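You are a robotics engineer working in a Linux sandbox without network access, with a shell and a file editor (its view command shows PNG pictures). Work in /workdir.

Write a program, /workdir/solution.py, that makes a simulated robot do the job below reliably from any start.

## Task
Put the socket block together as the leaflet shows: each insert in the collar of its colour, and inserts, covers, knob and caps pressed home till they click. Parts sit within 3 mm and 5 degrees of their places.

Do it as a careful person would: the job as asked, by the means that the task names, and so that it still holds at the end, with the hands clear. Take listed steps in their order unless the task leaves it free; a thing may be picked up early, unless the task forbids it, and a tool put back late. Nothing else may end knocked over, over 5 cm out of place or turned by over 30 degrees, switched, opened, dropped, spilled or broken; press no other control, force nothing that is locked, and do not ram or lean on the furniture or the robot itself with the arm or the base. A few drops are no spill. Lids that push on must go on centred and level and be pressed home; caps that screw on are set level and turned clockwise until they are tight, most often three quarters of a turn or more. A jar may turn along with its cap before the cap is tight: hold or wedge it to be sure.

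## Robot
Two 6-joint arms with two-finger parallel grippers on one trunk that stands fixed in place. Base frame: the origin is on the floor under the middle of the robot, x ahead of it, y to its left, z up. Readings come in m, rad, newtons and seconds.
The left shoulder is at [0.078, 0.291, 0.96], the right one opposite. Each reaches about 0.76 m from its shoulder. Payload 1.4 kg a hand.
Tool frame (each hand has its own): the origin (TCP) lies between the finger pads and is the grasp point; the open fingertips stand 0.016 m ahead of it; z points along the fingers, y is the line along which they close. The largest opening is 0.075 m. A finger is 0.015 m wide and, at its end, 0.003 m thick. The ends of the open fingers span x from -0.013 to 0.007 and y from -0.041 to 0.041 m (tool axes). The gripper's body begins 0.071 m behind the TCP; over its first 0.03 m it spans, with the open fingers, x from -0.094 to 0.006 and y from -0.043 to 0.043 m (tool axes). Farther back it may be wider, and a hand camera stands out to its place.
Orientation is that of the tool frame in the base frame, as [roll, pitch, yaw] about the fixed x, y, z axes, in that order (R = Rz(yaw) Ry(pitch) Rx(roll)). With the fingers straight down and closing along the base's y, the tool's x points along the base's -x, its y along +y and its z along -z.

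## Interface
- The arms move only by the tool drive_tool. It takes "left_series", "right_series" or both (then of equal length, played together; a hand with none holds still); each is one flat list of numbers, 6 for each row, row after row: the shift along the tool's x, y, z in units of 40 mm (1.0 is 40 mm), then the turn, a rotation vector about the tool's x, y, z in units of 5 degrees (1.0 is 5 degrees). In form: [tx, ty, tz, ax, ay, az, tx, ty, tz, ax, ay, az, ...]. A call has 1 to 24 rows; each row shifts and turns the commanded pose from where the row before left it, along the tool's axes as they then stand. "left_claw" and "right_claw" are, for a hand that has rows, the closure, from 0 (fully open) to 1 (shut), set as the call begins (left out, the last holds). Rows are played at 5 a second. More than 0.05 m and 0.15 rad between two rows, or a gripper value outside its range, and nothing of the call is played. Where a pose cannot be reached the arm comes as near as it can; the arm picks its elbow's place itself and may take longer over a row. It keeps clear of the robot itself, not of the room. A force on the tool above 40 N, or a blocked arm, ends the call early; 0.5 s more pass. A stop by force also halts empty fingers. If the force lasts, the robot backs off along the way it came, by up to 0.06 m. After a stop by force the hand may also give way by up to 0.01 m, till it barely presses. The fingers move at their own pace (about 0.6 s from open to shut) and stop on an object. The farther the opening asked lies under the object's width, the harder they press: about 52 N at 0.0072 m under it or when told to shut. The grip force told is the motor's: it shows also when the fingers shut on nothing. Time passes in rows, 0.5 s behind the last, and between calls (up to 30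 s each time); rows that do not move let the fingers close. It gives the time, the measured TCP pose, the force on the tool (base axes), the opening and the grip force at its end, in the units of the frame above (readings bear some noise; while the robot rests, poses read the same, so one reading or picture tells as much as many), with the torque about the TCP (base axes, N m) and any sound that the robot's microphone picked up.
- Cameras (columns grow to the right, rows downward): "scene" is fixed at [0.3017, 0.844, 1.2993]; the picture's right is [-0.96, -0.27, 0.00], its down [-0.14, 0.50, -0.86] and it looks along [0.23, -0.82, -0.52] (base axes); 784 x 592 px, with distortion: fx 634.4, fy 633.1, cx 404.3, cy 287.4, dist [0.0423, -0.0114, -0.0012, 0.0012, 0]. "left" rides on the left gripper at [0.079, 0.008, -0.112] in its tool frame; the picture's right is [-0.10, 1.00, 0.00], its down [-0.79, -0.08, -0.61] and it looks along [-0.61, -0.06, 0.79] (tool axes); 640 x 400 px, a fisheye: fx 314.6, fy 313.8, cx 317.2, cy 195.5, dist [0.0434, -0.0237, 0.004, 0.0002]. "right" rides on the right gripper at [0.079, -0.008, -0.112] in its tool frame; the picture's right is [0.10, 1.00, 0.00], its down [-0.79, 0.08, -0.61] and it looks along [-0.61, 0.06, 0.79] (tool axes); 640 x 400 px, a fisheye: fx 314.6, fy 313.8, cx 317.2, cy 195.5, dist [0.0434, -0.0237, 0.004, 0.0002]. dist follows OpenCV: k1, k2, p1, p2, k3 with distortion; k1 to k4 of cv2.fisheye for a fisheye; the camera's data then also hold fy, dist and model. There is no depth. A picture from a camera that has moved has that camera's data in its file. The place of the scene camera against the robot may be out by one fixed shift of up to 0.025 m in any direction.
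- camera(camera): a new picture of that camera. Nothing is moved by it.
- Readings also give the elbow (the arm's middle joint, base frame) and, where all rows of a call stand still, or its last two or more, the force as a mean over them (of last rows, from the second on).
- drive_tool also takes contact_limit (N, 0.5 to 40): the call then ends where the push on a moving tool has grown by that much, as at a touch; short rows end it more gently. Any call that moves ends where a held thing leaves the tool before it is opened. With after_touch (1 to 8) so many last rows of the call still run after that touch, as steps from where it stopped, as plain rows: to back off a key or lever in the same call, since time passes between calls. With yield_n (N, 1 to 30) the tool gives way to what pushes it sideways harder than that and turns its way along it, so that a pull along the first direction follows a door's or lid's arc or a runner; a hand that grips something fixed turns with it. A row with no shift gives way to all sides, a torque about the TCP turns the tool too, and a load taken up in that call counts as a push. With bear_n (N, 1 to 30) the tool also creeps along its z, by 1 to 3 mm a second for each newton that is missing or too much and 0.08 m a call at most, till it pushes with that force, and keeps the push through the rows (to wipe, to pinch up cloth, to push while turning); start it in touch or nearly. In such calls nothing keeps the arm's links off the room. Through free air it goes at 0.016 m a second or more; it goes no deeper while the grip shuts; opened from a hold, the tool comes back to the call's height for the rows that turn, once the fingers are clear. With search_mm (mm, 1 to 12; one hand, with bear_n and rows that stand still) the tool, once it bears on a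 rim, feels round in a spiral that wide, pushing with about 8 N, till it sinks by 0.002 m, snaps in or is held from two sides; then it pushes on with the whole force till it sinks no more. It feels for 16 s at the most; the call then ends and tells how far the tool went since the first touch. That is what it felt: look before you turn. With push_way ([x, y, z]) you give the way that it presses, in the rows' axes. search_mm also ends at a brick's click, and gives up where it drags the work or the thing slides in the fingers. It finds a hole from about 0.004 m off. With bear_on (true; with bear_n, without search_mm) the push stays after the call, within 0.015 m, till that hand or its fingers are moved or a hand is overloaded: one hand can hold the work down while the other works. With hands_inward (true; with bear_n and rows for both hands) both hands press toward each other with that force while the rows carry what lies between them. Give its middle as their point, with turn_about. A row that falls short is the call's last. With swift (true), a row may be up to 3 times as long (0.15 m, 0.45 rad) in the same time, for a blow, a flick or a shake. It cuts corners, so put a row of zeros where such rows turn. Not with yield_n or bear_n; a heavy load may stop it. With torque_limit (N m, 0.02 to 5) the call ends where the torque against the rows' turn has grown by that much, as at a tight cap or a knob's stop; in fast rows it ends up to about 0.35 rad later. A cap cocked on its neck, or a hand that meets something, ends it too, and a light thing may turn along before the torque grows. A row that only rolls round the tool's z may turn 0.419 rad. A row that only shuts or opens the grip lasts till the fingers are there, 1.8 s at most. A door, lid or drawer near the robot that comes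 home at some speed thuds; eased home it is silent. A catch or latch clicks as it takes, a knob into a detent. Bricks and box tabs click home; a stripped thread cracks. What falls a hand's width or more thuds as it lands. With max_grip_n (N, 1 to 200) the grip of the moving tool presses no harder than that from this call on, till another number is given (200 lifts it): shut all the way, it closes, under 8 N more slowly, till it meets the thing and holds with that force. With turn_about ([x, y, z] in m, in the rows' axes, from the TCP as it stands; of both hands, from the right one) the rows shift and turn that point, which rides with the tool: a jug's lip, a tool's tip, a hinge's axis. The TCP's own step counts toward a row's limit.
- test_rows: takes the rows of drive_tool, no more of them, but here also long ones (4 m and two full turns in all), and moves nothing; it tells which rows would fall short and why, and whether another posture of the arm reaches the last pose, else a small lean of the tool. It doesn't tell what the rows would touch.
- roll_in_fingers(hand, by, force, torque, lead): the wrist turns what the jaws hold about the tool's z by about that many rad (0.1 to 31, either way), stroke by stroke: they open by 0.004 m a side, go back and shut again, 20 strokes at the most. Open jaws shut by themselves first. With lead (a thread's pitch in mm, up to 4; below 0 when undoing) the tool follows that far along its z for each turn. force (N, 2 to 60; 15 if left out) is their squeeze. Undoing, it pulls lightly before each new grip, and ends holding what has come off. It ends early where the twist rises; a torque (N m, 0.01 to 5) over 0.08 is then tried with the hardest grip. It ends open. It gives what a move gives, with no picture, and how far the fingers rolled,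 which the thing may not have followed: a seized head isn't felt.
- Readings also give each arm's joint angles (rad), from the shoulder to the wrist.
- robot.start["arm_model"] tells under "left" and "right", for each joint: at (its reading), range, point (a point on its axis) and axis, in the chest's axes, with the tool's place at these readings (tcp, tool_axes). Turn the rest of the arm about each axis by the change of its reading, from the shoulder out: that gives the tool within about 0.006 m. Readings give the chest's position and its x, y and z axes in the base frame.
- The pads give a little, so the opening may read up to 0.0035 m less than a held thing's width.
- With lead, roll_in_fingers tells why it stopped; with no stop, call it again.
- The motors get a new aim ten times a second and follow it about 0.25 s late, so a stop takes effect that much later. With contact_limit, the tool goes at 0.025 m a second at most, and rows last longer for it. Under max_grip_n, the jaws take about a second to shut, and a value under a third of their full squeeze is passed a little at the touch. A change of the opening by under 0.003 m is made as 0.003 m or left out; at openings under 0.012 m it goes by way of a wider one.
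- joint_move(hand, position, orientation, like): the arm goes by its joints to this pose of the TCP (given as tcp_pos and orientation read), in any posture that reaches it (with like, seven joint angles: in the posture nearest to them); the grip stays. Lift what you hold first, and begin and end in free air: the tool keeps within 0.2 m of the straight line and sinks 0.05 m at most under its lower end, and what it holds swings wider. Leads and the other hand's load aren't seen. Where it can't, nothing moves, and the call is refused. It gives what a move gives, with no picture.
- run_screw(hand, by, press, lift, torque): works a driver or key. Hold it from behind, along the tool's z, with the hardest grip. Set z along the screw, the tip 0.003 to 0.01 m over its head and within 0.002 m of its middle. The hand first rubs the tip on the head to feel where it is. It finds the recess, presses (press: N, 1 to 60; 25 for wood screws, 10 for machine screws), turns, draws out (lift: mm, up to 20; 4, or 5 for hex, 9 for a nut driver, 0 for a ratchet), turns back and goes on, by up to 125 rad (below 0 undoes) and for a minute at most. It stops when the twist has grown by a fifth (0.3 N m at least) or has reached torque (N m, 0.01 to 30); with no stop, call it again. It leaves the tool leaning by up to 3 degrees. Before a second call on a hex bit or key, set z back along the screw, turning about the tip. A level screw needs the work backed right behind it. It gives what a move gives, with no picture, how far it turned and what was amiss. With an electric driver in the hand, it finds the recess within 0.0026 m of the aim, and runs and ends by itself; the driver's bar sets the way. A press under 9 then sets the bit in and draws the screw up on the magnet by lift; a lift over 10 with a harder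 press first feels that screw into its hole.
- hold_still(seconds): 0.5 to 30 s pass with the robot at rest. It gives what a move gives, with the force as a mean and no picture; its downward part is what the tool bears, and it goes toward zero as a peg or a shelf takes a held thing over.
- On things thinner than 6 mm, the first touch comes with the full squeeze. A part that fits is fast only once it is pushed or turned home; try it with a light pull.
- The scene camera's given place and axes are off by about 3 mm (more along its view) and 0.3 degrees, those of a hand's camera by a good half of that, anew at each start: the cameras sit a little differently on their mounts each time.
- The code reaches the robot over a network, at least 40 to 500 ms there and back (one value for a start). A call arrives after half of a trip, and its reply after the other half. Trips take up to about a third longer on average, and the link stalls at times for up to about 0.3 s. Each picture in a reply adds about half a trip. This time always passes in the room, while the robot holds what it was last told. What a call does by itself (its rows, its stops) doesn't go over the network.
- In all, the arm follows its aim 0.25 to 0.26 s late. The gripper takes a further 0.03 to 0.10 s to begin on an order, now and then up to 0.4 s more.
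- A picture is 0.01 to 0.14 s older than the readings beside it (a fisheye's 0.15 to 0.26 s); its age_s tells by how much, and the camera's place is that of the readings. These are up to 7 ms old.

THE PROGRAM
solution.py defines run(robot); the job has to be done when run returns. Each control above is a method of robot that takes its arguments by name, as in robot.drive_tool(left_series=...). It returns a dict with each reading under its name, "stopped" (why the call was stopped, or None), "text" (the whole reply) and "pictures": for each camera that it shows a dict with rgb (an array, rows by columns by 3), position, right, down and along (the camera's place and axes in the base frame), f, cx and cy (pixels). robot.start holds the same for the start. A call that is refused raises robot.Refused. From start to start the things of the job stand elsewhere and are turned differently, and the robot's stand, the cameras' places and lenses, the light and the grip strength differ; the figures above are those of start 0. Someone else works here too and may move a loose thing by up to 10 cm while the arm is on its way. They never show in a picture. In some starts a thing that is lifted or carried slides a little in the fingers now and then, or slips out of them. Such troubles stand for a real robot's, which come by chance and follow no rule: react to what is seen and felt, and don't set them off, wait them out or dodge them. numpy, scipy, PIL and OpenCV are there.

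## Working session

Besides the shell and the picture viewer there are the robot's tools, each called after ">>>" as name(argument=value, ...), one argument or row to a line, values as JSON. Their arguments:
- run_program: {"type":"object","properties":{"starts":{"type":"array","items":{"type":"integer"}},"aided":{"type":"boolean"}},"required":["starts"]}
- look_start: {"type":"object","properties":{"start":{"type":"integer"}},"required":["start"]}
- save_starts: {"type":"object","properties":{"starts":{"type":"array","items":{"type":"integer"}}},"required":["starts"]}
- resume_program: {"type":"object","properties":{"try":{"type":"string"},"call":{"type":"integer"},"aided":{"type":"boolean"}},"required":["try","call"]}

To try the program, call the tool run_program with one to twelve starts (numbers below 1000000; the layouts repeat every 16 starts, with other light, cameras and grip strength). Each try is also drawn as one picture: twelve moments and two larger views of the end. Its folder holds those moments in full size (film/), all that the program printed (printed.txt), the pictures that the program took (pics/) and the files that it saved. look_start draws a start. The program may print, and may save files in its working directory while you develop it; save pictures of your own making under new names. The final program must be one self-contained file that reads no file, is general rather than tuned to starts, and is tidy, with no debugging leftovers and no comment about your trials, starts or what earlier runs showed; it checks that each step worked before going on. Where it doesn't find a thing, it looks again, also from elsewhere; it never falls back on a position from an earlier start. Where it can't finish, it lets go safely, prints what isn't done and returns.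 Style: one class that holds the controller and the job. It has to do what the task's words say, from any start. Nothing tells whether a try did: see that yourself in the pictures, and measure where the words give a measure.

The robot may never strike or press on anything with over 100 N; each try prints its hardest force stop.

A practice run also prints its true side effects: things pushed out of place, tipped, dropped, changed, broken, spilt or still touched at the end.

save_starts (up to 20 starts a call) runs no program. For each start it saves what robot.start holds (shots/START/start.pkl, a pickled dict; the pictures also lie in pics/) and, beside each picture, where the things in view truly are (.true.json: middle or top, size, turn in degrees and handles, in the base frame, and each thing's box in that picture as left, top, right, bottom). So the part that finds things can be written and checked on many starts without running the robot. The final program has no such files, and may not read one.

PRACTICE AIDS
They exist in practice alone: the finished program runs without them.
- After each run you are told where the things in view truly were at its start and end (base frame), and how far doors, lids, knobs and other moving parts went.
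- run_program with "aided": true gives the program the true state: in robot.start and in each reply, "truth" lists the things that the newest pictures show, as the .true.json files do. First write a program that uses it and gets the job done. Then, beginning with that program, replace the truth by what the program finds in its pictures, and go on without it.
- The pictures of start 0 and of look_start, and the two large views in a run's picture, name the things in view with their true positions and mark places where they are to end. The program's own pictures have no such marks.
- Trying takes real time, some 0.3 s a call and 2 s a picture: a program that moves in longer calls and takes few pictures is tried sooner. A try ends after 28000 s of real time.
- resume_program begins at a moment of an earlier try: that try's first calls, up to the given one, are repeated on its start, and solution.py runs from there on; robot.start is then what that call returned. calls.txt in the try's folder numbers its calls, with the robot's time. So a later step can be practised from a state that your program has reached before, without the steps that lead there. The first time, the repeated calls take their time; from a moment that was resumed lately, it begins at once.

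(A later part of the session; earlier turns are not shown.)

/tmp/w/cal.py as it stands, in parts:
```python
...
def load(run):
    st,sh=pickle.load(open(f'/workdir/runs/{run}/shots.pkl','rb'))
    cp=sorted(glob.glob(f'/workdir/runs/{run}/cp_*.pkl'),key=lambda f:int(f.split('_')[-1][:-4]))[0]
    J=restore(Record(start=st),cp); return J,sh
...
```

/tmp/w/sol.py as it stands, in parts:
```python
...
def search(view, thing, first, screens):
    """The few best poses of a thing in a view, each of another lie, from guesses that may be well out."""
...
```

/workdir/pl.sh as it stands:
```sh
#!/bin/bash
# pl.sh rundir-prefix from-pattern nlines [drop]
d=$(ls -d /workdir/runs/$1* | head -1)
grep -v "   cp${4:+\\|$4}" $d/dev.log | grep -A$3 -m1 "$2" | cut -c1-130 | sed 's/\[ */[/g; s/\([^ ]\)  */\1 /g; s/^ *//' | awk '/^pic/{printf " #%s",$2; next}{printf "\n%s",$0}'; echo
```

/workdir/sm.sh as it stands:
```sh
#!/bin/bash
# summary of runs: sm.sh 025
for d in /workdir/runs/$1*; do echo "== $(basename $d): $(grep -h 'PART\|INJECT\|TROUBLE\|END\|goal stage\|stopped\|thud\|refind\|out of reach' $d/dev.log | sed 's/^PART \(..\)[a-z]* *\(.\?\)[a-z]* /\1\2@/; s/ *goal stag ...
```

>>> run_program(
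  starts=[116,117,118,119,120,121,122,124,211,219,227,235],
  aided=true,
)

```text
start 116: the program ran to its end; ended at 854 s after 450 calls; force stops 0; side effects: none; picture: runs/056_start116/film.png
truly, at the start (base frame, m): wall box middle [0.484, 0.095, 0.777], turned -90.0 degrees; cover frame middle [0.422, 0.318, 0.765], turned 0.0 degrees; switch insert middle [0.391, 0.405, 0.761], turned 64.0 degrees; socket insert middle [0.306, -0.187, 0.76], turned 164.0 degrees; timer insert middle [0.257, 0.291, 0.77], turned 12.0 degrees; switch cover middle [0.334, 0.117, 0.76], turned -117.0 degrees; socket cover middle [0.382, 0.215, 0.762], turned -114.0 degrees; timer cover middle [0.259, 0.008, 0.761], turned -70.0 degrees; timer knob middle [0.442, -0.166, 0.748], turned 118.0 degrees; blanking cap middle [0.234, -0.062, 0.751], turned 169.0 degrees; blanking cap middle [0.37, -0.026, 0.763], turned -67.0 degrees; brown parts board middle [0.41, 0.11, 0.751], turned -90.0 degrees; tart middle [0.516, 0.533, 0.754], turned 147.0 degrees
truly, at the end (base frame, m): wall box middle [0.484, 0.095, 0.777], turned -90.0 degrees; cover frame middle [0.484, 0.096, 0.802], turned -90.0 degrees; switch cover middle [0.484, 0.167, 0.814], turned -90.0 degrees; socket cover middle [0.484, 0.095, 0.817], turned -90.0 degrees; timer cover middle [0.484, 0.024, 0.818], turned 90.0 degrees; timer knob middle [0.484, 0.024, 0.829], turned 64.0 degrees; blanking cap middle [0.484, -0.034, 0.8], turned -168.0 degrees; blanking cap middle [0.484, 0.224, 0.8], turned 168.0 degrees; tart middle [0.516, 0.533, 0.754], turned 147.0 degrees; baking tray middle [0.6, 0.574, 0.744], turned 90.0 degrees; brown parts board middle [0.41, 0.11, 0.751],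 turned -90.0 degrees
truly, parts that move: pizza box left front ear turns from 90 (shut) to 0 (open) degrees: -0 at the start, -0 to -0 on the way, -0 at the end

start 117: the program ran to its end; ended at 794 s after 404 calls; force stops 0; side effects: none; picture: runs/056_start117/film.png
truly, at the start (base frame, m): wall box middle [0.518, 0.131, 0.777], turned -84.0 degrees; cover frame middle [0.434, 0.346, 0.765], turned 6.0 degrees; switch insert middle [0.419, 0.141, 0.773], turned -127.0 degrees; socket insert middle [0.437, 0.052, 0.773], turned -84.0 degrees; timer insert middle [0.426, -0.173, 0.761], turned 38.0 degrees; switch cover middle [0.355, -0.141, 0.756], turned -61.0 degrees; socket cover middle [0.324, 0.215, 0.762], turned -108.0 degrees; timer cover middle [0.315, -0.034, 0.763], turned -121.0 degrees; timer knob middle [0.402, -0.038, 0.76], turned 96.0 degrees; blanking cap middle [0.597, -0.073, 0.763], turned -86.0 degrees; blanking cap middle [0.524, -0.191, 0.751], turned 4.0 degrees; brown parts board middle [0.443, 0.138, 0.751], turned -84.0 degrees
truly, at the end (base frame, m): wall box middle [0.518, 0.131, 0.777], turned -84.0 degrees; cover frame middle [0.517, 0.131, 0.802], turned -84.0 degrees; switch cover middle [0.511, 0.202, 0.814], turned -84.0 degrees; socket cover middle [0.518, 0.131, 0.817], turned 95.0 degrees; timer cover middle [0.525, 0.06, 0.818], turned -84.0 degrees; timer knob middle [0.525, 0.06, 0.829], turned 121.0 degrees; blanking cap middle [0.505, 0.259, 0.801], turned 158.0 degrees; blanking cap middle [0.531, 0.002, 0.8], turned 71.0 degrees; tart middle [0.566, 0.533, 0.754], turned 147.0 degrees; brown parts board middle [0.443, 0.138, 0.751], turned -84.0 degrees

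start 118: the program ran to its end; ended at 656 s after 371 calls; force stops 0; side effects: none; picture: runs/056_start118/film.png
truly, at the start (base frame, m): wall box middle [0.538, 0.011, 0.777], turned -85.0 degrees; cover frame middle [0.456, 0.227, 0.765], turned 5.0 degrees; switch insert middle [0.425, 0.119, 0.773], turned -79.0 degrees; socket insert middle [0.41, -0.215, 0.773], turned -111.0 degrees; timer insert middle [0.54, -0.323, 0.761], turned -170.0 degrees; switch cover middle [0.351, 0.022, 0.76], turned -85.0 degrees; socket cover middle [0.325, 0.121, 0.762], turned 7.0 degrees; timer cover middle [0.345, -0.076, 0.764], turned -18.0 degrees; timer knob middle [0.336, -0.248, 0.755], turned -74.0 degrees; blanking cap middle [0.453, -0.009, 0.763], turned 76.0 degrees; blanking cap middle [0.412, -0.345, 0.751], turned -76.0 degrees; brown parts board middle [0.463, 0.019, 0.751], turned -85.0 degrees; tart middle [0.566, 0.383, 0.754], turned 147.0 degrees; tart middle [0.566, 0.466, 0.754], turned 90.0 degrees; pizza box left front ear middle [0.531, 0.614, 0.741], turned to -0.0 degrees (shut 90.0, open 0.0); tart middle [0.65, 0.382, 0.754], turned -99.0 degrees
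truly, at the end (base frame, m): wall box middle [0.538, 0.011, 0.777], turned -85.0 degrees; cover frame middle [0.538, 0.011, 0.802], turned 95.0 degrees; switch cover middle [0.531, 0.082, 0.814], turned -85.0 degrees; socket cover middle [0.538, 0.01, 0.817], turned 95.0 degrees; timer cover middle [0.544, -0.06, 0.818], turned -85.0 degrees; timer knob middle [0.544, -0.06, 0.829], turned 174.0 degrees; blanking cap middle [0.526, 0.139, 0.801], turned -44.0 degrees; blanking cap middle [0.549, -0.118, 0.8], turned -9.0 degrees; tart middle [0.566, 0.466, 0.754], turned 90.0 degrees; tart middle [0.566, 0.383, 0.754], turned 147.0 degrees; pizza box left front ear middle [0.531, 0.614, 0.741], turned to -0.0 degrees (shut 90.0, open 0.0); tart middle [0.65, 0.465, 0.754], turned -156.0 degrees; tart middle [0.65, 0.382, 0.754], turned -99.0 degrees; baking tray middle [0.65, 0.424, 0.744], turned 90.0 degrees
truly, parts that move: pizza box left front ear turns from 90 (shut) to 0 (open) degrees: -0 at the start, -0 to -0 on the way, -0 at the end

start 119: the program ran to its end; ended at 769 s after 385 calls; force stops 0; side effects: none; picture: runs/056_start119/film.png
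truly, at the start (base frame, m): wall box middle [0.525, 0.043, 0.777], turned -94.0 degrees; cover frame middle [0.48, 0.27, 0.765], turned -4.0 degrees; switch insert middle [0.444, 0.15, 0.773], turned -94.0 degrees; socket insert middle [0.456, -0.216, 0.767], turned 55.0 degrees; timer insert middle [0.341, -0.127, 0.773], turned 92.0 degrees; switch cover middle [0.354, 0.072, 0.76], turned -94.0 degrees; socket cover middle [0.312, 0.215, 0.76], turned -31.0 degrees; timer cover middle [0.33, -0.031, 0.764], turned -165.0 degrees; timer knob middle [0.328, -0.197, 0.748], turned -120.0 degrees; blanking cap middle [0.437, -0.032, 0.763], turned -4.0 degrees; blanking cap middle [0.396, -0.081, 0.763], turned 22.0 degrees; brown parts board middle [0.452, 0.064, 0.751], turned -94.0 degrees
truly, at the end (base frame, m): wall box middle [0.524, 0.043, 0.777], turned -94.0 degrees; cover frame middle [0.524, 0.043, 0.802], turned -94.0 degrees; switch cover middle [0.53, 0.114, 0.814], turned -95.0 degrees; socket cover middle [0.524, 0.043, 0.817], turned 85.0 degrees; timer cover middle [0.519, -0.028, 0.818], turned 86.0 degrees; timer knob middle [0.519, -0.028, 0.829], turned 173.0 degrees; blanking cap middle [0.514, -0.086, 0.801], turned 43.0 degrees; blanking cap middle [0.534, 0.172, 0.8], turned -19.0 degrees; tart middle [0.516, 0.483, 0.754], turned 147.0 degrees; baking tray middle [0.6, 0.524, 0.744], turned 90.0 degrees
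truly, parts that move: pizza box left front ear turns from 90 (shut) to 0 (open) degrees: -0 at the start, -0 to -0 on the way, -0 at the end

start 120: the program ran to its end; ended at 799 s after 386 calls; force stops 0; side effects: none; picture: runs/056_start120/film.png
truly, at the start (base frame, m): wall box middle [0.572, -0.034, 0.777], turned -86.0 degrees; cover frame middle [0.496, 0.184, 0.765], turned 4.0 degrees; switch insert middle [0.462, 0.096, 0.773], turned -63.0 degrees; socket insert middle [0.582, -0.286, 0.768], turned 94.0 degrees; timer insert middle [0.426, -0.165, 0.773], turned -54.0 degrees; switch cover middle [0.445, -0.035, 0.76], turned 16.0 degrees; socket cover middle [0.394, 0.06, 0.762], turned -86.0 degrees; timer cover middle [0.421, -0.315, 0.758], turned -159.0 degrees; timer knob middle [0.368, -0.041, 0.76], turned 140.0 degrees; blanking cap middle [0.632, -0.229, 0.763], turned 90.0 degrees; blanking cap middle [0.522, -0.324, 0.751], turned 39.0 degrees; tart middle [0.616, 0.466, 0.754], turned 90.0 degrees; tart middle [0.616, 0.383, 0.754], turned 147.0 degrees; pizza box left front ear middle [0.581, 0.614, 0.741], turned to -0.0 degrees (shut 90.0, open 0.0)
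truly, at the end (base frame, m): wall box middle [0.571, -0.034, 0.777], turned -86.0 degrees; cover frame middle [0.571, -0.035, 0.802], turned 94.0 degrees; switch cover middle [0.566, 0.037, 0.814], turned 94.0 degrees; socket cover middle [0.571, -0.034, 0.817], turned -86.0 degrees; timer cover middle [0.575, -0.105, 0.818], turned -86.0 degrees; timer knob middle [0.575, -0.105, 0.829], turned 118.0 degrees; blanking cap middle [0.562, 0.095, 0.801], turned 98.0 degrees; blanking cap middle [0.579, -0.163, 0.8], turned 68.0 degrees; tart middle [0.616, 0.466, 0.754], turned 90.0 degrees; tart middle [0.616, 0.383, 0.754], turned 147.0 degrees; pizza box left front ear middle [0.581, 0.614, 0.741], turned to -0.0 degrees (shut 90.0, open 0.0)
truly, parts that move: pizza box left front ear turns from 90 (shut) to 0 (open) degrees: -0 at the start, -0 to -0 on the way, -0 at the end

start 121: the program ran to its end; ended at 863 s after 477 calls; force stops 0; side effects: none; picture: runs/056_start121/film.png
truly, at the start (base frame, m): wall box middle [0.587, 0.112, 0.777], turned -91.0 degrees; cover frame middle [0.53, 0.336, 0.765], turned -1.0 degrees; switch insert middle [0.374, 0.025, 0.773], turned 114.0 degrees; socket insert middle [0.457, 0.09, 0.773], turned 121.0 degrees; timer insert middle [0.395, -0.227, 0.761], turned 12.0 degrees; switch cover middle [0.385, 0.119, 0.76], turned -97.0 degrees; socket cover middle [0.426, 0.245, 0.762], turned -118.0 degrees; timer cover middle [0.545, -0.232, 0.752], turned 156.0 degrees; timer knob middle [0.374, -0.068, 0.76], turned 17.0 degrees; blanking cap middle [0.616, -0.141, 0.751], turned -40.0 degrees; blanking cap middle [0.453, -0.237, 0.751], turned -78.0 degrees; brown parts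 board middle [0.513, 0.129, 0.751], turned -91.0 degrees
truly, at the end (base frame, m): wall box middle [0.585, 0.112, 0.777], turned -92.0 degrees; cover frame middle [0.585, 0.112, 0.802], turned -92.0 degrees; timer insert middle [0.586, 0.041, 0.812], turned 88.0 degrees; switch cover middle [0.587, 0.183, 0.814], turned -92.0 degrees; socket cover middle [0.585, 0.112, 0.817], turned -92.0 degrees; timer cover middle [0.602, 0.04, 0.833], turned -92.0 degrees; timer knob middle [0.608, 0.04, 0.841], turned 30.0 degrees; blanking cap middle [0.589, 0.241, 0.8], turned -98.0 degrees; blanking cap middle [0.582, -0.017, 0.8], turned -47.0 degrees; tart middle [0.616, 0.483, 0.754], turned 147.0 degrees; tart middle [0.616, 0.566, 0.754], turned 90.0 degrees
A catch has sprung and could not be pressed home again.

start 122: the program ran to its end; ended at 690 s after 391 calls; force stops 0; side effects: none; picture: runs/056_start122/film.png
truly, at the start (base frame, m): wall box middle [0.571, 0.039, 0.777], turned -83.0 degrees; cover frame middle [0.482, 0.253, 0.765], turned 7.0 degrees; switch insert middle [0.391, -0.095, 0.773], turned 177.0 degrees; socket insert middle [0.496, -0.084, 0.773], turned 4.0 degrees; timer insert middle [0.481, 0.043, 0.773], turned -83.0 degrees; switch cover middle [0.398, 0.032, 0.76], turned -83.0 degrees; socket cover middle [0.387, 0.122, 0.762], turned -83.0 degrees; timer cover middle [0.391, -0.171, 0.764], turned -41.0 degrees; timer knob middle [0.492, -0.308, 0.748], turned 18.0 degrees; blanking cap middle [0.644, -0.172, 0.763], turned 28.0 degrees; blanking cap middle [0.391, -0.026, 0.763], turned 82.0 degrees; brown parts board middle [0.496, 0.045, 0.751], turned -83.0 degrees
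truly, at the end (base frame, m): wall box middle [0.571, 0.039, 0.777], turned -83.0 degrees; cover frame middle [0.571, 0.039, 0.802], turned 97.0 degrees; switch cover middle [0.562, 0.11, 0.814], turned -83.0 degrees; socket cover middle [0.571, 0.039, 0.817], turned -83.0 degrees; timer cover middle [0.579, -0.031, 0.818], turned -83.0 degrees; timer knob middle [0.579, -0.031, 0.829], turned 58.0 degrees; blanking cap middle [0.587, -0.089, 0.8], turned 77.0 degrees; blanking cap middle [0.554, 0.167, 0.801], turned -32.0 degrees; tart middle [0.616, 0.433, 0.754], turned 147.0 degrees; tart middle [0.616, 0.516, 0.754], turned 90.0 degrees; pizza box left front ear middle [0.581, 0.664, 0.741], turned to -0.0 degrees (shut 90.0, open 0.0)
truly, parts that move: pizza box left front ear turns from 90 (shut) to 0 (open) degrees: -0 at the start, -0 to -0 on the way, -0 at the end

start 124: the program ran to its end; ended at 914 s after 454 calls; force stops 0; side effects: none; picture: runs/056_start124/film.png
truly, at the start (base frame, m): wall box middle [0.477, -0.039, 0.777], turned -90.0 degrees; cover frame middle [0.415, 0.184, 0.765], turned 0.0 degrees; switch insert middle [0.389, 0.049, 0.773], turned -90.0 degrees; socket insert middle [0.378, -0.329, 0.761], turned -56.0 degrees; timer insert middle [0.369, -0.026, 0.773], turned -21.0 degrees; switch cover middle [0.281, -0.022, 0.76], turned 26.0 degrees; socket cover middle [0.251, 0.065, 0.759], turned 104.0 degrees; timer cover middle [0.512, -0.287, 0.761], turned -71.0 degrees; timer knob middle [0.284, -0.262, 0.76], turned -142.0 degrees; blanking cap middle [0.335, -0.211, 0.763], turned -72.0 degrees; blanking cap middle [0.272, -0.215, 0.763], turned -105.0 degrees; brown parts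 board middle [0.403, -0.024, 0.751], turned -90.0 degrees
truly, at the end (base frame, m): wall box middle [0.477, -0.039, 0.777], turned -90.0 degrees; cover frame middle [0.477, -0.039, 0.802], turned 90.0 degrees; switch cover middle [0.477, 0.032, 0.814], turned 90.0 degrees; socket cover middle [0.477, -0.039, 0.817], turned 90.0 degrees; timer cover middle [0.477, -0.11, 0.818], turned 90.0 degrees; timer knob middle [0.477, -0.11, 0.829], turned 68.0 degrees; blanking cap middle [0.477, 0.09, 0.8], turned -103.0 degrees; blanking cap middle [0.477, -0.168, 0.801], turned -110.0 degrees; tart middle [0.516, 0.466, 0.754], turned 90.0 degrees; tart middle [0.516, 0.383, 0.754], turned 147.0 degrees; tart middle [0.6, 0.465, 0.754], turned -156.0 degrees; tart middle [0.6, 0.382, 0.754], turned -99.0 degrees; baking tray middle [0.6, 0.424, 0.744], turned 90.0 degrees
truly, parts that move: pizza box left front ear turns from 90 (shut) to 0 (open) degrees: -0 at the start, -0 to -0 on the way, -0 at the end

start 211: the program ran to its end; ended at 1082 s after 487 calls; force stops 0; side effects: none; picture: runs/056_start211/film.png
truly, at the start (base frame, m): wall box middle [0.642, -0.029, 0.777], turned -78.0 degrees; cover frame middle [0.492, 0.247, 0.765], turned 7.0 degrees; switch insert middle [0.48, 0.122, 0.773], turned -83.0 degrees; socket insert middle [0.345, -0.183, 0.76], turned 104.0 degrees; timer insert middle [0.386, -0.086, 0.773], turned 123.0 degrees; switch cover middle [0.395, 0.005, 0.76], turned 49.0 degrees; socket cover middle [0.361, 0.103, 0.762], turned 6.0 degrees; timer cover middle [0.536, -0.338, 0.752], turned 160.0 degrees; timer knob middle [0.438, -0.22, 0.76], turned -163.0 degrees; blanking cap middle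 [0.466, -0.111, 0.763], turned -8.0 degrees; blanking cap middle [0.487, -0.029, 0.763], turned -120.0 degrees; brown parts board middle [0.505, 0.039, 0.751], turned -83.0 degrees
truly, at the end (base frame, m): wall box middle [0.643, -0.029, 0.776], turned -78.0 degrees; cover frame middle [0.646, -0.028, 0.801], turned 102.0 degrees; switch cover middle [0.633, 0.041, 0.813], turned 102.0 degrees; socket cover middle [0.648, -0.029, 0.815], turned -78.0 degrees; timer cover middle [0.662, -0.098, 0.816], turned 102.0 degrees; timer knob middle [0.663, -0.098, 0.827], turned -121.0 degrees; blanking cap middle [0.619, 0.097, 0.799], turned -34.0 degrees; blanking cap middle [0.672, -0.155, 0.797], turned -84.0 degrees; tart middle [0.616, 0.466, 0.754], turned 90.0 degrees; tart middle [0.616, 0.383, 0.754], turned 147.0 degrees; pizza box left front ear middle [0.581, 0.614, 0.741], turned to -0.0 degrees (shut 90.0, open 0.0)
truly, parts that move: pizza box left front ear turns from 90 (shut) to 0 (open) degrees: -0 at the start, -0 to -0 on the way, -0 at the end

start 219: the program ran to its end; ended at 957 s after 508 calls; force stops 0; side effects: none; picture: runs/056_start219/film.png
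truly, at the start (base frame, m): wall box middle [0.608, -0.078, 0.775], turned -87.0 degrees; cover frame middle [0.481, 0.23, 0.765], turned 0.0 degrees; switch insert middle [0.454, 0.107, 0.773], turned -90.0 degrees; socket insert middle [0.535, 0.13, 0.773], turned -37.0 degrees; timer insert middle [0.477, -0.129, 0.773], turned 30.0 degrees; switch cover middle [0.317, 0.03, 0.757], turned 99.0 degrees; socket cover middle [0.369, 0.138, 0.762], turned 170.0 degrees; timer cover middle [0.438, 0.013, 0.764], turned 89.0 degrees; timer knob middle [0.379, -0.283, 0.748], turned 26.0 degrees; blanking cap middle [0.478, -0.286, 0.751], turned 2.0 degrees; blanking cap middle [0.54, -0.286, 0.751], turned -96.0 degrees; tart middle [0.566, 0.433, 0.754], turned 147.0 degrees; tart middle [0.566, 0.516, 0.754], turned 90.0 degrees; brown parts board middle [0.47, 0.022, 0.751], turned -90.0 degrees; pizza box left front ear middle [0.531, 0.664, 0.741], turned to -0.0 degrees (shut 90.0, open 0.0); tart middle [0.65, 0.433, 0.754], turned -99.0 degrees
truly, at the end (base frame, m): wall box middle [0.608, -0.078, 0.775], turned -88.0 degrees; cover frame middle [0.611, -0.079, 0.8], turned 92.0 degrees; timer insert middle [0.612, -0.15, 0.789], turned -88.0 degrees; switch cover middle [0.609, -0.007, 0.812], turned 92.0 degrees; socket cover middle [0.612, -0.078, 0.814], turned 92.0 degrees; timer cover middle [0.615, -0.15, 0.815], turned 92.0 degrees; timer knob middle [0.617, -0.15, 0.826], turned 4.0 degrees; blanking cap middle [0.605, 0.051, 0.798], turned 87.0 degrees; blanking cap middle [0.616, -0.207, 0.797], turned -70.0 degrees; tart middle [0.65, 0.433, 0.754], turned -99.0 degrees; baking tray middle [0.65, 0.474, 0.744], turned 90.0 degrees
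truly, parts that move: pizza box left front ear turns from 90 (shut) to 0 (open) degrees: -0 at the start, -0 to -0 on the way, -0 at the end

start 227: the program ran to its end; ended at 1018 s after 526 calls; force stops 0; side effects: none; picture: runs/056_start227/film.png
truly, at the start (base frame, m): wall box middle [0.642, -0.029, 0.777], turned -78.0 degrees; cover frame middle [0.492, 0.247, 0.765], turned 7.0 degrees; switch insert middle [0.48, 0.122, 0.773], turned -83.0 degrees; socket insert middle [0.345, -0.183, 0.76], turned 104.0 degrees; timer insert middle [0.386, -0.086, 0.773], turned 123.0 degrees; switch cover middle [0.395, 0.005, 0.76], turned 49.0 degrees; socket cover middle [0.361, 0.103, 0.762], turned 6.0 degrees; timer cover middle [0.536, -0.338, 0.752], turned 160.0 degrees; timer knob middle [0.438, -0.22, 0.76], turned -163.0 degrees; blanking cap middle [0.466, -0.111, 0.763], turned -8.0 degrees; blanking cap middle [0.487, -0.029, 0.763], turned -120.0 degrees; brown parts board middle [0.505, 0.039, 0.751], turned -83.0 degrees
truly, at the end (base frame, m): wall box middle [0.643, -0.029, 0.776], turned -78.0 degrees; cover frame middle [0.646, -0.028, 0.801], turned 102.0 degrees; timer insert middle [0.659, -0.098, 0.791], turned 102.0 degrees; switch cover middle [0.632, 0.041, 0.813], turned 102.0 degrees; socket cover middle [0.647, -0.029, 0.815], turned -78.0 degrees; timer cover middle [0.662, -0.098, 0.817], turned 102.0 degrees; timer knob middle [0.663, -0.098, 0.828], turned -118.0 degrees; blanking cap middle [0.619, 0.098, 0.799], turned -33.0 degrees; blanking cap middle [0.672, -0.155, 0.798], turned -86.0 degrees
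truly, parts that move: pizza box left front ear turns from 90 (shut) to 0 (open) degrees: -0 at the start, -0 to -0 on the way, -0 at the end
A catch has sprung and could not be pressed home again.

start 235: the program ran to its end; ended at 870 s after 449 calls; force stops 0; side effects: none; picture: runs/056_start235/film.png
truly, at the start (base frame, m): wall box middle [0.608, -0.078, 0.775], turned -87.0 degrees; cover frame middle [0.481, 0.23, 0.765], turned 0.0 degrees; switch insert middle [0.454, 0.107, 0.773], turned -90.0 degrees; socket insert middle [0.535, 0.13, 0.773], turned -37.0 degrees; timer insert middle [0.477, -0.129, 0.773], turned 30.0 degrees; switch cover middle [0.317, 0.03, 0.757], turned 99.0 degrees; socket cover middle [0.369, 0.138, 0.762], turned 170.0 degrees; timer cover middle [0.438, 0.013, 0.764], turned 89.0 degrees; timer knob middle [0.379, -0.283, 0.748], turned 26.0 degrees; blanking cap middle [0.478, -0.286, 0.751], turned 2.0 degrees; blanking cap middle [0.54, -0.286, 0.751], turned -96.0 degrees; tart middle [0.566, 0.433, 0.754], turned 147.0 degrees; tart middle [0.566, 0.516, 0.754], turned 90.0 degrees; brown parts board middle [0.47, 0.022, 0.751], turned -90.0 degrees; pizza box left front ear middle [0.531, 0.664, 0.741], turned to -0.0 degrees (shut 90.0, open 0.0); tart middle [0.65, 0.432, 0.754], turned -99.0 degrees
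truly, at the end (base frame, m): wall box middle [0.614, -0.078, 0.774], turned -89.0 degrees; cover frame middle [0.618, -0.079, 0.799], turned 91.0 degrees; switch insert middle [0.615, -0.007, 0.789], turned -89.0 degrees; socket insert middle [0.616, -0.078, 0.789], turned -89.0 degrees; timer insert middle [0.618, -0.149, 0.789], turned 91.0 degrees; switch cover middle [0.619, -0.007, 0.81], turned -89.0 degrees; socket cover middle [0.621, -0.078, 0.813], turned -89.0 degrees; timer cover middle [0.622, -0.149, 0.814], turned 91.0 degrees; timer knob middle [0.624, -0.149, 0.825], turned -13.0 degrees; blanking cap middle [0.616, 0.051, 0.798], turned -165.0 degrees; blanking cap middle [0.62, -0.207, 0.796], turned -82.0 degrees; tart middle [0.566, 0.433, 0.754], turned 147.0 degrees; tart middle [0.566, 0.516, 0.754], turned 90.0 degrees; pizza box left front ear middle [0.531, 0.664, 0.741], turned to -0.0 degrees (shut 90.0, open 0.0); tart middle [0.65, 0.432, 0.754], turned -99.0 degrees; baking tray middle [0.65, 0.474, 0.744], turned 90.0 degrees
truly, parts that move: pizza box left front ear turns from 90 (shut) to 0 (open) degrees: -0 at the start, -0 to -0 on the way, -0 at the end
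```

```bash
cd /workdir; ./sm.sh 056
```

```text
== 056_start116: soi@28 swi@66 tii@105 fr@141 soc@165 swc@201 tic@235 stage kn@290 ca@324 ca@357 stage 395 ['heard: thud', 'the held thing left !it slipped out of the fingers 398 stage END [] 450 854.3  
== 056_start117: soi@28 swi@64 tii@101 fr@139 148 ['the held thing left the tool; the  !it slipped out of the fingers 151 soc@179 swc@217 tic@251 kn@287 ca@319 ca@351 stage END [] 404 794.2  
== 056_start118: soi@28 swi@65 tii@102 fr@141 soc@166 swc@200 tic@234 kn@270 ca@303 ca@336 END [] 371 656.4  
== 056_start119: soi@28 swi@64 tii@100 fr@136 soc@161 swc@195 tic@229 !it would not go in 264 kn@288 ca@320 ca@352 END [] 385 768.9  
== 056_start120: soi@28 swi@64 tii@101 fr@138 soc@180 swc@215 tic@254 kn@290 ca@322 ca@353 END [] 386 798.6  
== 056_start121: soi@28 swi@65 tii@102 fr@149 soc@173 swc@208 tic@243 stage kn@298 MEND knob 7 1 342 ['the arm was blocked (hand on somet MEND timer cover 7 1 356 ['the arm was blocked; the commanded MEND switch cover 7 1 360 ['the held thing left the tool; the  373 ['the arm was blocked (hand on somet MEND socket cover 7 1 388 ['the arm was blocked (hand on somet ca@391 ca@424 stage END [] 477 863.2  A catch has sprung and could not be pressed home again.
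== 056_start122: soi@28 swi@65 tii@101 fr@138 soc@180 swc@214 tic@248 kn@284 ca@325 ca@356 END [] 391 690.0  
== 056_start124: soi@28 swi@64 tii@101 fr@138 MEND timer insert 3 2 174 ['the arm was blocked (hand on somet MEND switch insert 3 2 MEND socket insert 4 2 soc@199 stage swc@254 tic@291 !it would not go in 326 kn@350 ca@385 ca@418 END [] 454 913.6  
== 056_start211: soi@28 stage swi@82 tii@118 fr@154 !it has shifted in the fingers 168 stage soc@211 stage 265 ['heard: snap', 'the arm was blocked swc@268 tic@305 !it would not go in 341 stage kn@381 ca@421 ca@453 END [] 487 1082.3  
== 056_start219: soi@28 swi@66 tii@105 116 ['the held thing left the tool; the  !it slipped out of the fingers 119 128 ['right hand out of reach, approache 130 ['right hand out of reach, approache 132 ['right hand out of reach, approache !the right arm is held up 132 136 ['right hand out of reach, approache 138 ['right hand out of reach, approache 140 ['right hand out of reach, approache !the right arm is held up 140 stage fr@194 soc@221 swc@254 stage tic@307 !it would not go in 341 stage kn@383 MEND knob 7 1 ca@426 ca@457 stage END [] 508 957.1  
== 056_start227: soi@28 stage swi@81 tii@117 fr@153 !it has shifted in the fingers 168 stage soc@208 stage swc@262 tic@298 !it would not go in 333 stage kn@376 MEND knob 7 1 416 ['the arm was blocked (hand on somet MEND timer cover 7 1 428 ['the arm was blocked; the commanded MEND switch cover 7 1 442 ['the arm was blocked (hand on somet MEND socket cover 7 1 455 ['the arm was blocked (hand on somet ca@458 ca@492 END [] 526 1018.1  A catch has sprung and could not be pressed home again.
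== 056_start235: soi@28 swi@66 tii@104 fr@139 soc@174 stage swc@227 stage 279 ['heard: snap', 'the arm was blocked tic@282 kn@317 ca@350 ca@381 stage !it was not where it had been 408 END [] 449 869.6  
```

```bash
cd /workdir && for s in 121 219 227; do echo == $s; grep -h 'PART\|heard\|MEND\|TROUBLE' runs/056_start$s/dev.log | cut -c1-70 | tr '\n' ' ' | sed 's/  */ /g; s/.*PART timer cover/PART timer cover/'; echo; done; ./pl.sh 056_start121 "PART timer cover" 150 'land\|truth\|see part\|inspect\|plan' | sed -n '10,100p'
```

```text
== 121
PART timer cover 243 call 296 ['heard: snap'] PART knob 298 call 315 ['heard: pop'] call 328 ['heard: snap'] MEND knob 7 1 MEND timer cover 7 1 MEND switch cover 7 1 MEND socket cover 7 1 PART cap 391 call 422 ['heard: snap'] PART cap 424 call 474 ['heard: snap'] 
== 219
PART timer cover 307 TROUBLE it would not go in 341 call 381 ['heard: snap'] PART knob 383 call 402 ['heard: pop'] call 403 ['heard: snap'] MEND knob 7 1 call 424 ['heard: snap'] PART cap 426 call 455 ['heard: snap'] PART cap 457 call 505 ['heard: snap'] 
== 227
PART timer cover 298 TROUBLE it would not go in 333 call 374 ['heard: snap'] PART knob 376 call 393 ['heard: snap'] call 394 ['heard: pop'] MEND knob 7 1 MEND timer cover 7 1 MEND switch cover 7 1 MEND socket cover 7 1 PART cap 458 call 490 ['heard: snap'] PART cap 492 call 521 ['heard: snap'] 
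see held 0.76 [0.0 -0.1 -1.2] [-0.1 -0.2 0.1] #273
goal seat 0.47 [588.3 38.2 809.3]
see held 0.72 [-0.2 -0.0 0.2] [-0.0 0.1 -0.0] #275
see box 0.72 [1.8 0.5 -1.0] [-0.2 0.1 0.1] #275
see held 0.73 [0.3 -0.0 -0.4] [0.0 -0.0 -0.0] #277
see box 0.74 [-1.4 -2.1 -0.1] [0.1 -0.2 -0.1] #277
at [2.6 2.1 -0.0] [-4.0 2.8 0.1]
at [-0.6 0.1 -7.8] [-0.8 -0.0 0.3]
see box 0.76 [-0.6 0.1 -0.9] [-0.1 0.0 0.0] #283
see held 0.75 [0.1 -0.1 -0.1] [0.0 -0.2 -0.0] #283
seat off [-0.2 0.4 1.0] [-0.5 0.1 0.2]
press left 17 0.19
see box 0.71 [0.8 -0.1 2.0] [-0.2 -0.1 -0.4] #288
sits 0.73 [0.3 -0.1 1.6] #288
seat off [0.3 -0.1 1.6] [-0.7 -0.1 0.0]
tip [0.4 -0.2 -4.3] 5
tip 14 [0.2 -1.5 -4.3] 5
tip 20 [-0.3 -1.0 -4.8] 5
tip 24 [-1.3 -0.4 -4.2] 5
call 296 ['heard: snap']
tip 28 [-0.5 -3.1 -4.9] 6
PART knob 298 #300
arm left width 0.027 lean 35 fitting True #302 #304
closed 26.9 27.0
see held 0.75 [-1.0 -0.0 -0.6] [0.0 -0.5 -0.0] #308
goal seat 0.23 [588.2 37.0 824.6]
see held 0.78 [-0.0 -0.0 -0.0] [0.0 -0.4 -0.0] #310
see box 0.79 [0.1 -0.2 -1.0] [-0.1 0.3 0.0] #310
see held 0.79 [-0.0 -0.0 -0.0] [0.0 -0.2 -0.0] #312
see box 0.78 [-1.1 0.3 1.3] [0.3 0.2 0.5] #312
at [1.2 0.9 -0.4] [0.5 -0.2 -0.0]
at [-0.0 -0.4 -1.8] [0.1 0.0 -0.2]
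call 315 ['heard: pop']
at [-1.5 0.5 -8.1] [-0.0 0.0 -0.0]
see box 0.72 [-0.9 1.7 -1.0] [0.1 0.4 0.3] #317
see held 0.77 [0.0 -0.0 -0.0] [0.0 -0.1 -0.0] #317
seat off [0.4 0.7 2.6] [0.4 0.1 -0.3]
press left 17 0.17
see box 0.69 [2.6 -1.8 1.3] [-0.2 0.1 -0.1] #322
sits 0.52 [0.0 0.0 2.5] #322
seat off [0.0 0.0 2.5] [-0.1 -0.0 0.0]
tip [-0.4 -1.1 -3.6] 6
tip 14 [-0.3 -1.7 -3.8] 6
call 328 ['heard: snap']
tip 20 [-0.3 -0.6 -4.3] 7
MEND knob 7 1
press left 17 0.31
see box 0.74 [-0.2 0.8 -1.2] [-0.2 0.2 -0.0] #332
tip [0.4 -0.8 -3.2] 7
tip 14 [0.4 -0.7 -3.1] 7
tip 20 [-0.8 -0.3 -3.7] 7
tip 24 [0.1 -1.1 -3.8] 7
tip 28 [-0.1 -0.8 -4.3] 7
tip 32 [-2.1 -2.0 -4.6] 7
call 342 ['stopped in row 9 (left hand): the arm was blocked (hand on something outside); the commanded pose is now the m']
tip 36 [5.4 5.7 -4.2] 7
MEND timer cover 7 1
press left 17 0.51
see box 0.74 [0.2 -0.3 1.2] [-0.1 -0.3 -0.4] #347
tip [2.5 8.7 3.7] 7
tip 14 [2.3 8.2 2.3] 7
tip 20 [1.5 8.7 0.3] 7
tip 24 [2.2 8.8 -0.1] 7
tip 28 [2.4 8.9 -1.2] 7
call 356 ['stopped in row 10 (left hand): the arm was blocked; the commanded pose is now the measured one']
tip 32 [2.6 12.1 0.4] 7
MEND switch cover 7 1
press left 15 0.22
call 360 ['stopped in row 6 (left hand): the held thing left the tool; the commanded pose is now the measured one']
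see box 0.65 [-1.2 2.6 0.3] [0.1 0.0 -0.1] #363
tip [-1.5 -1.4 -5.8] 7
tip 14 [-1.1 -1.2 -5.9] 7
tip 20 [-2.9 -1.8 -6.3] 7
tip 24 [-3.0 -1.7 -6.2] 7
tip 28 [-1.4 -2.7 -6.2] 7
tip 32 [-1.5 -2.4 -5.9] 7
call 373 ['stopped in row 10 (left hand): the arm was blocked (hand on something outside); the commanded pose is now the ']
tip 36 [-0.1 2.2 -6.6] 7
MEND socket cover 7 1
press left 16 0.25
see box 0.64 [0.0 -1.5 -0.8] [0.1 -0.1 -0.0] #378
tip [-0.8 -2.1 -5.0] 7
tip 14 [-1.5 -2.3 -4.9] 7
tip 20 [-1.0 -2.1 -5.0] 7
tip 24 [-1.2 -2.3 -5.0] 7
tip 28 [-1.7 -1.9 -4.8] 7
tip 32 [-0.9 -2.3 -4.8] 7
call 388 ['stopped in row 9 (left hand): the arm was blocked (hand on something outside); the commanded pose is now the m']
tip 36 [2.3 6.0 -6.3] 7
PART cap 391 #394
arm right width 0.0235 lean 45 fitting True #396 #398
```

```bash
cd /workdir && python3 - <<'EOF'
import glob,os,re,collections
n=collections.Counter(); kinds=collections.Counter()
for d in sorted(glob.glob('runs/03[2-9]*')+glob.glob('runs/0[45]*')):
    if not os.path.exists(d+'/dev.log'): continue
    t=open(d+'/dev.log').read()
    for m in re.findall(r"heard: ([^']*)'",t): kinds[m]+=1
    for seg in t.split('PART ')[1:]:
        name=' '.join(seg.split('\n')[0].split()[:-1]); n[name]+=1
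        if 'pop' in seg:
            ev=[]
            for l in seg.split('\n'):
                w=l.split()
                if 'heard' in l: ev.append(w[1]+':'+re.search(r"heard: ([^']*)'",l)[1])
                elif w[:1]==['MEND']: ev.append('M-'+'_'.join(w[1:-2]))
                elif w[:1]==['tip'] and w[1].isdigit(): ev.append(w[1])
                elif w[:1]==['at']: ev.append('a')
                elif w[:1]==['sits']: ev.append('z='+l.split(']')[0].split()[-1])
                elif w[:1]==['INJECT']: ev.append('INJ')
            print(d[5:],name,' '.join(ev).replace('14 20 24 28 32 36','..36').replace('14 20 24 28 32','..32').replace('14 20 24 28','..28'))
print(n,kinds)
EOF
```

```text
032_start1 frame a a a a a a a a a a a a a a a 224:pop, pop z=0.5
033_start32 timer cover a a 300:pop a 304:snap z=1.0 14 M-timer_cover 14 20 24 324:snap 28
033_start42 cap a a a z=2.8 z=4.3 z=3.0 547:pop a a 574:snap a z=0.4 14 M-cap ..36 M-cap ..32 M-knob ..28 M-timer_cover ..32 M-switch_cover ..32 M-socket_cover ..32
033_start45 cap a a a z=5.9 z=2.3 520:pop 547:snap a a a z=0.1 14 M-cap ..32 M-cap ..36 M-knob ..32 M-timer_cover ..32 M-switch_cover ..28 M-socket_cover ..32
037_start49 frame a a a 160:pop, pop z=-0.7 M-timer_insert ..28 M-switch_insert 14 20 185:snap 24 M-socket_insert 14 20 196:snap 24
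037_start51 timer cover a a 329:pop a 333:snap z=1.0 14 M-timer_cover 14 351:snap 20
037_start56 timer cover a a 259:pop a 263:snap z=1.2 14 M-timer_cover 14 20 282:snap 24
037_start58 timer cover a a 273:pop a 277:snap z=0.6 14 M-timer_cover 14 20 296:snap 24
040_start60 switch cover INJ a a a a a a a a 338:pop a 341:snap a a a z=1.2 14 M-switch_cover 14 20 373:snap 24
040_start61 socket cover INJ a a 363:pop a 366:snap a a a z=1.3 14 M-socket_cover 14 20 397:snap 24
040_start71 frame INJ a a a 282:pop, pop z=0.3 M-timer_insert ..32 M-switch_insert 14 20 308:snap 24 M-socket_insert 14 318:snap 20
042_start88 socket cover INJ z=1.4 a a a a a a a a 363:pop a 365:snap a a a z=1.8 14 M-socket_cover 14 20 398:snap 24
052_start115 switch cover a a a z=1.1 ..28 z=1.0 z=1.0 ..28 z=1.0 a a 315:pop a a a a a a a a a a a a z=2.4 14 394:snap, snap 20
052_start131 switch cover a a 325:pop a 329:snap z=1.4 14 M-switch_cover 14 347:snap 20
053_start147 switch cover a a a z=0.9 ..28 z=1.1 z=1.0 ..32 z=1.0 a a 345:pop a 347:snap z=1.7 14 M-switch_cover ..32 M-socket_cover ..28 M-timer_insert ..28
053_start203 timer cover a a a a 396:pop a a a a a a a a a z=2.3 14 479:snap, snap 20
056_start121 knob a a 315:pop a z=2.5 14 328:snap 20 M-knob ..36 M-timer_cover ..32 M-switch_cover ..36 M-socket_cover ..36
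056_start124 frame a a a 160:pop, pop z=0.2 M-timer_insert ..32 M-switch_insert 14 185:snap 20 M-socket_insert 14 20 24 197:snap 28
056_start219 knob a a 402:pop 403:snap a z=1.4 14 M-knob 14 424:snap 20
056_start227 knob a a 393:snap 394:pop a z=0.8 14 M-knob 14 20 24 M-timer_cover 14 20 24 M-switch_cover ..28 M-socket_cover 14 20 24
Counter({'cap': 125, 'frame': 81, 'socket insert': 79, 'switch insert': 75, 'timer insert': 75, 'switch cover': 73, 'socket cover': 71, 'timer cover': 69, 'knob': 65}) Counter({'snap': 628, 'pop': 16, 'pop, pop': 4, 'snap, snap': 4, 'thud': 4, 'thud, thud': 1})
```

```bash
cd /workdir && ./pl.sh 056_start227 "333" 200 'land\|see part\|inspect\|plan\|see held' | sed -n '16,100p'; python3 - <<'EOF'
import pickle,numpy as np
for run,lo,hi in (('056_start227',355,435),('056_start121',283,350),('056_start219',365,430)):
    st,sh=pickle.load(open(f'/workdir/runs/{run}/shots.pkl','rb')); print(run)
    for s in sh:
        if lo<s['n']<hi: print(s['n'],*[(t['name'][-5:],*[round(x*1000) for x in t['centre']],t.get('tilt')) for t in s['truth'] if t['name'] in ('wall box','timer insert','timer cover','timer knob')])
EOF
```

```text
at [4.3 3.8 0.1] [-3.8 2.8 -0.2]
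at [-1.4 0.2 -2.3] [-0.5 1.1 0.1]
at [-1.4 0.7 -8.5] [-0.2 0.2 0.2]
see box 0.76 [-2.7 1.0 -1.4] [-0.1 0.2 0.1] #362 #362
truth [5.6 -0.6 1.7] tilt 5 5 yaw 1
seat off [0.2 2.4 1.1] [0.3 0.3 0.1]
press right 20 0.45
see box 0.73 [1.4 1.4 1.9] [0.0 -0.4 -0.0] #367
sits 0.58 [-0.0 -0.2 1.3] #367
seat off [-0.0 -0.2 1.3] [-0.5 0.1 0.0]
tip [-0.3 -1.4 -4.0] 5
tip 14 [0.2 -0.6 -4.5] 5
tip 20 [-0.0 2.5 -4.2] 5
call 374 ['heard: snap']
tip 24 [0.7 -1.0 -5.7] 6
PART knob 376 #378
truth [2.6 -2.6 -0.0] tilt 4 0 yaw 72
arm right width 0.027 lean 50 fitting True #380
truth [2.4 -1.9 1.6] tilt 1 0 yaw 71 #382
truth [1.8 -3.1 1.5] tilt 1 0 yaw 71
closed 26.5 27.0 #386
truth [0.8 -2.9 1.4] tilt 1 0 yaw 71
goal seat 0.84 [664.3 -98.5 824.9] #388
truth [3.5 -2.7 7.0] tilt 4 5 yaw 41
see box 0.76 [-0.4 -3.4 -3.7] [-0.2 0.4 0.2] #388 #390
truth [2.2 -2.7 3.9] tilt 7 7 yaw 42
see box 0.7 [1.7 1.4 2.7] [0.0 -0.3 -0.3] #390
at [1.9 0.8 0.2] [0.0 -0.3 -0.3]
at [-0.3 -0.1 0.1] [0.0 -0.3 -0.1]
call 393 ['heard: snap']
call 394 ['heard: pop']
at [0.5 -2.9 -10.6] [-1.1 -0.7 0.4]
see box 0.7 [-0.4 -0.7 -2.6] [-0.6 0.0 -0.4] #395 #395
truth [1.3 -3.4 2.8] tilt 6 6 yaw 42
seat off [0.6 -2.6 1.3] [-0.7 -0.1 0.8]
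press right 20 0.46
see box 0.72 [0.6 1.7 1.9] [-0.4 -0.2 0.1] #400
sits 0.84 [-0.0 -0.1 0.8] #400
seat off [-0.0 -0.1 0.8] [0.0 -0.0 -0.0]
tip [-1.5 -2.5 -4.6] 7
tip 14 [-2.5 -2.8 -5.2] 7
MEND knob 7 1
press right 20 0.61
see box 0.67 [0.9 -1.4 -0.8] [-0.4 -0.1 -0.1] #409
tip [-0.8 -1.2 -3.9] 7
tip 14 [0.1 1.9 -4.6] 7
tip 20 [-0.1 -2.4 -4.6] 7
call 416 ['stopped in row 10 (right hand): the arm was blocked (hand on something outside); the commanded pose is now the']
tip 24 [-2.9 0.9 2.6] 7
MEND timer cover 7 1
press right 20 0.76
see box 0.67 [-0.9 2.0 0.4] [-0.3 -0.1 0.1] #421
tip [-1.1 6.5 10.2] 7
tip 14 [0.0 6.3 8.2] 7
tip 20 [-0.5 6.1 7.7] 7
call 428 ['stopped in row 10 (right hand): the arm was blocked; the commanded pose is now the measured one']
tip 24 [-1.2 14.2 18.7] 7
MEND switch cover 7 1
press left 20 1.04
see box 0.63 [-0.9 -2.1 -1.0] [-0.6 0.1 0.1] #434
tip [0.4 -0.7 -4.1] 7
tip 14 [-1.6 -0.9 -4.7] 7
tip 20 [-2.0 -2.0 -4.9] 7
tip 24 [-3.0 -5.1 -4.8] 7
call 442 ['stopped in row 9 (left hand): the arm was blocked (hand on something outside); the commanded pose is now the m']
tip 28 [-0.7 -2.8 -1.8] 7
MEND socket cover 7 1
press right 21 1.07
see box 0.63 [0.9 1.4 0.9] [-0.2 -0.1 -0.3] #448
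tip [0.6 1.1 -4.2] 7
tip 14 [-1.0 0.1 -4.8] 7
tip 20 [1.9 1.0 -4.7] 7
call 455 ['stopped in row 10 (right hand): the arm was blocked (hand on something outside); the commanded pose is now the']
tip 24 [1.3 6.2 2.2] 7
PART cap 458 #460
truth [3.4 -2.1 -0.9] tilt 1 0 yaw 15
arm left width 0.0235 lean 45 fitting True #463
truth [2.7 -2.7 1.2] tilt 0 0 yaw 16 #465
truth [3.9 -1.5 1.5] tilt 0 0 yaw 14
closed 20.3 23.5 #471
truth [3.5 -1.4 2.6] tilt 0 1 yaw 14
goal seat 0.42 [622.2 96.6 792.9] #473
truth [1.9 -2.4 1.1] tilt 5 6 yaw -47
see box 0.63 [-1.6 -3.3 -0.5] [-0.6 0.1 0.1] #473 #475
truth [2.2 -0.1 1.1] tilt 5 7 yaw -46
056_start227
362 ('l box', 641, -29, 777, 5) ('nsert', 658, -99, 791, 5) ('cover', 660, -99, 818, 5) (' knob', 437, -220, 760, 0)
367 ('l box', 641, -29, 777, 6) ('nsert', 658, -99, 791, 6) ('cover', 661, -99, 818, 6) (' knob', 437, -220, 760, 0)
378 ('l box', 642, -29, 777, 6) ('nsert', 658, -99, 791, 6) ('cover', 660, -99, 817, 6) (' knob', 437, -220, 760, 0)
380 ('l box', 642, -29, 777, 6) ('nsert', 658, -99, 791, 6) ('cover', 660, -99, 817, 6) (' knob', 437, -220, 760, 0)
382 ('l box', 642, -29, 777, 6) ('nsert', 658, -99, 791, 6) ('cover', 660, -99, 817, 6) (' knob', 437, -220, 760, 0)
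386 ('l box', 642, -29, 777, 6) ('nsert', 658, -99, 791, 6) ('cover', 660, -99, 817, 6) (' knob', 440, -219, 807, 0)
388 ('l box', 642, -29, 777, 6) ('nsert', 658, -99, 791, 6) ('cover', 660, -99, 817, 6) (' knob', 668, -93, 874, 5)
390 ('l box', 642, -29, 777, 6) ('nsert', 658, -99, 791, 6) ('cover', 660, -99, 817, 6) (' knob', 663, -101, 837, 7)
395 ('l box', 643, -29, 776, 6) ('nsert', 658, -98, 790, 6) ('cover', 661, -98, 816, 6) (' knob', 662, -98, 827, 6)
400 ('l box', 643, -29, 776, 6) ('nsert', 659, -98, 790, 6) ('cover', 661, -98, 816, 6) (' knob', 663, -98, 827, 6)
409 ('l box', 643, -29, 776, 6) ('nsert', 659, -98, 790, 6) ('cover', 662, -98, 816, 6) (' knob', 663, -98, 827, 6)
421 ('l box', 643, -29, 776, 6) ('nsert', 659, -98, 790, 6) ('cover', 662, -98, 816, 6) (' knob', 663, -98, 827, 6)
434 ('l box', 643, -29, 776, 6) ('nsert', 659, -99, 791, 6) ('cover', 662, -98, 817, 6) (' knob', 663, -98, 828, 6)
056_start121
288 ('l box', 586, 112, 777, 0) ('nsert', 585, 41, 793, 0) ('cover', 585, 41, 819, 0) (' knob', 374, -68, 760, 0)
300 ('l box', 586, 112, 777, 0) ('nsert', 584, 41, 793, 0) ('cover', 584, 41, 818, 0) (' knob', 374, -68, 760, 0)
302 ('l box', 586, 112, 777, 0) ('nsert', 584, 41, 793, 0) ('cover', 584, 41, 818, 0) (' knob', 374, -68, 760, 0)
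304 ('l box', 586, 112, 777, 0) ('nsert', 584, 41, 793, 0) ('cover', 584, 41, 818, 0) (' knob', 374, -68, 760, 0)
308 ('l box', 586, 112, 777, 0) ('nsert', 584, 41, 793, 0) ('cover', 584, 41, 818, 0) (' knob', 373, -69, 804, 0)
310 ('l box', 586, 112, 777, 0) ('nsert', 584, 41, 793, 0) ('cover', 584, 41, 818, 0) (' knob', 585, 43, 872, 1)
312 ('l box', 586, 112, 777, 0) ('nsert', 584, 41, 793, 0) ('cover', 584, 41, 818, 0) (' knob', 583, 43, 850, 2)
317 ('l box', 586, 112, 777, 0) ('nsert', 584, 41, 794, 2) ('cover', 584, 42, 820, 2) (' knob', 583, 41, 833, 2)
322 ('l box', 586, 112, 777, 0) ('nsert', 584, 41, 794, 0) ('cover', 584, 41, 819, 0) (' knob', 585, 41, 832, 0)
332 ('l box', 586, 112, 777, 0) ('nsert', 584, 41, 794, 0) ('cover', 584, 41, 819, 0) (' knob', 584, 41, 830, 0)
347 ('l box', 586, 112, 777, 0) ('nsert', 584, 41, 792, 0) ('cover', 584, 41, 818, 0) (' knob', 584, 41, 829, 0)
056_start219
370 ('l box', 607, -78, 775, 6) ('nsert', 612, -149, 789, 6) ('cover', 615, -149, 816, 7) (' knob', 379, -283, 748, 0)
375 ('l box', 607, -78, 775, 6) ('nsert', 612, -149, 789, 6) ('cover', 615, -149, 816, 6) (' knob', 379, -283, 748, 0)
385 ('l box', 608, -78, 775, 6) ('nsert', 612, -149, 789, 6) ('cover', 615, -149, 815, 6) (' knob', 379, -283, 748, 0)
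387 ('l box', 608, -78, 775, 6) ('nsert', 612, -149, 789, 6) ('cover', 615, -149, 815, 6) (' knob', 379, -283, 748, 0)
389 ('l box', 608, -78, 775, 6) ('nsert', 612, -149, 789, 6) ('cover', 615, -149, 815, 6) (' knob', 379, -283, 748, 0)
395 ('l box', 608, -78, 775, 6) ('nsert', 612, -149, 789, 6) ('cover', 615, -149, 815, 6) (' knob', 385, -284, 798, 1)
397 ('l box', 608, -78, 775, 6) ('nsert', 612, -149, 789, 6) ('cover', 615, -149, 815, 6) (' knob', 619, -152, 867, 5)
399 ('l box', 608, -78, 775, 6) ('nsert', 612, -149, 789, 6) ('cover', 615, -149, 815, 6) (' knob', 620, -149, 853, 5)
404 ('l box', 608, -78, 775, 6) ('nsert', 612, -150, 790, 6) ('cover', 615, -150, 815, 6) (' knob', 616, -150, 827, 6)
409 ('l box', 608, -78, 775, 6) ('nsert', 612, -150, 790, 6) ('cover', 615, -150, 815, 6) (' knob', 616, -150, 827, 6)
418 ('l box', 608, -78, 775, 6) ('nsert', 612, -150, 790, 6) ('cover', 615, -150, 815, 6) (' knob', 617, -150, 827, 6)
428 ('l box', 608, -78, 775, 6) ('nsert', 612, -150, 789, 6) ('cover', 615, -150, 815, 6) (' knob', 616, -150, 826, 6)
```

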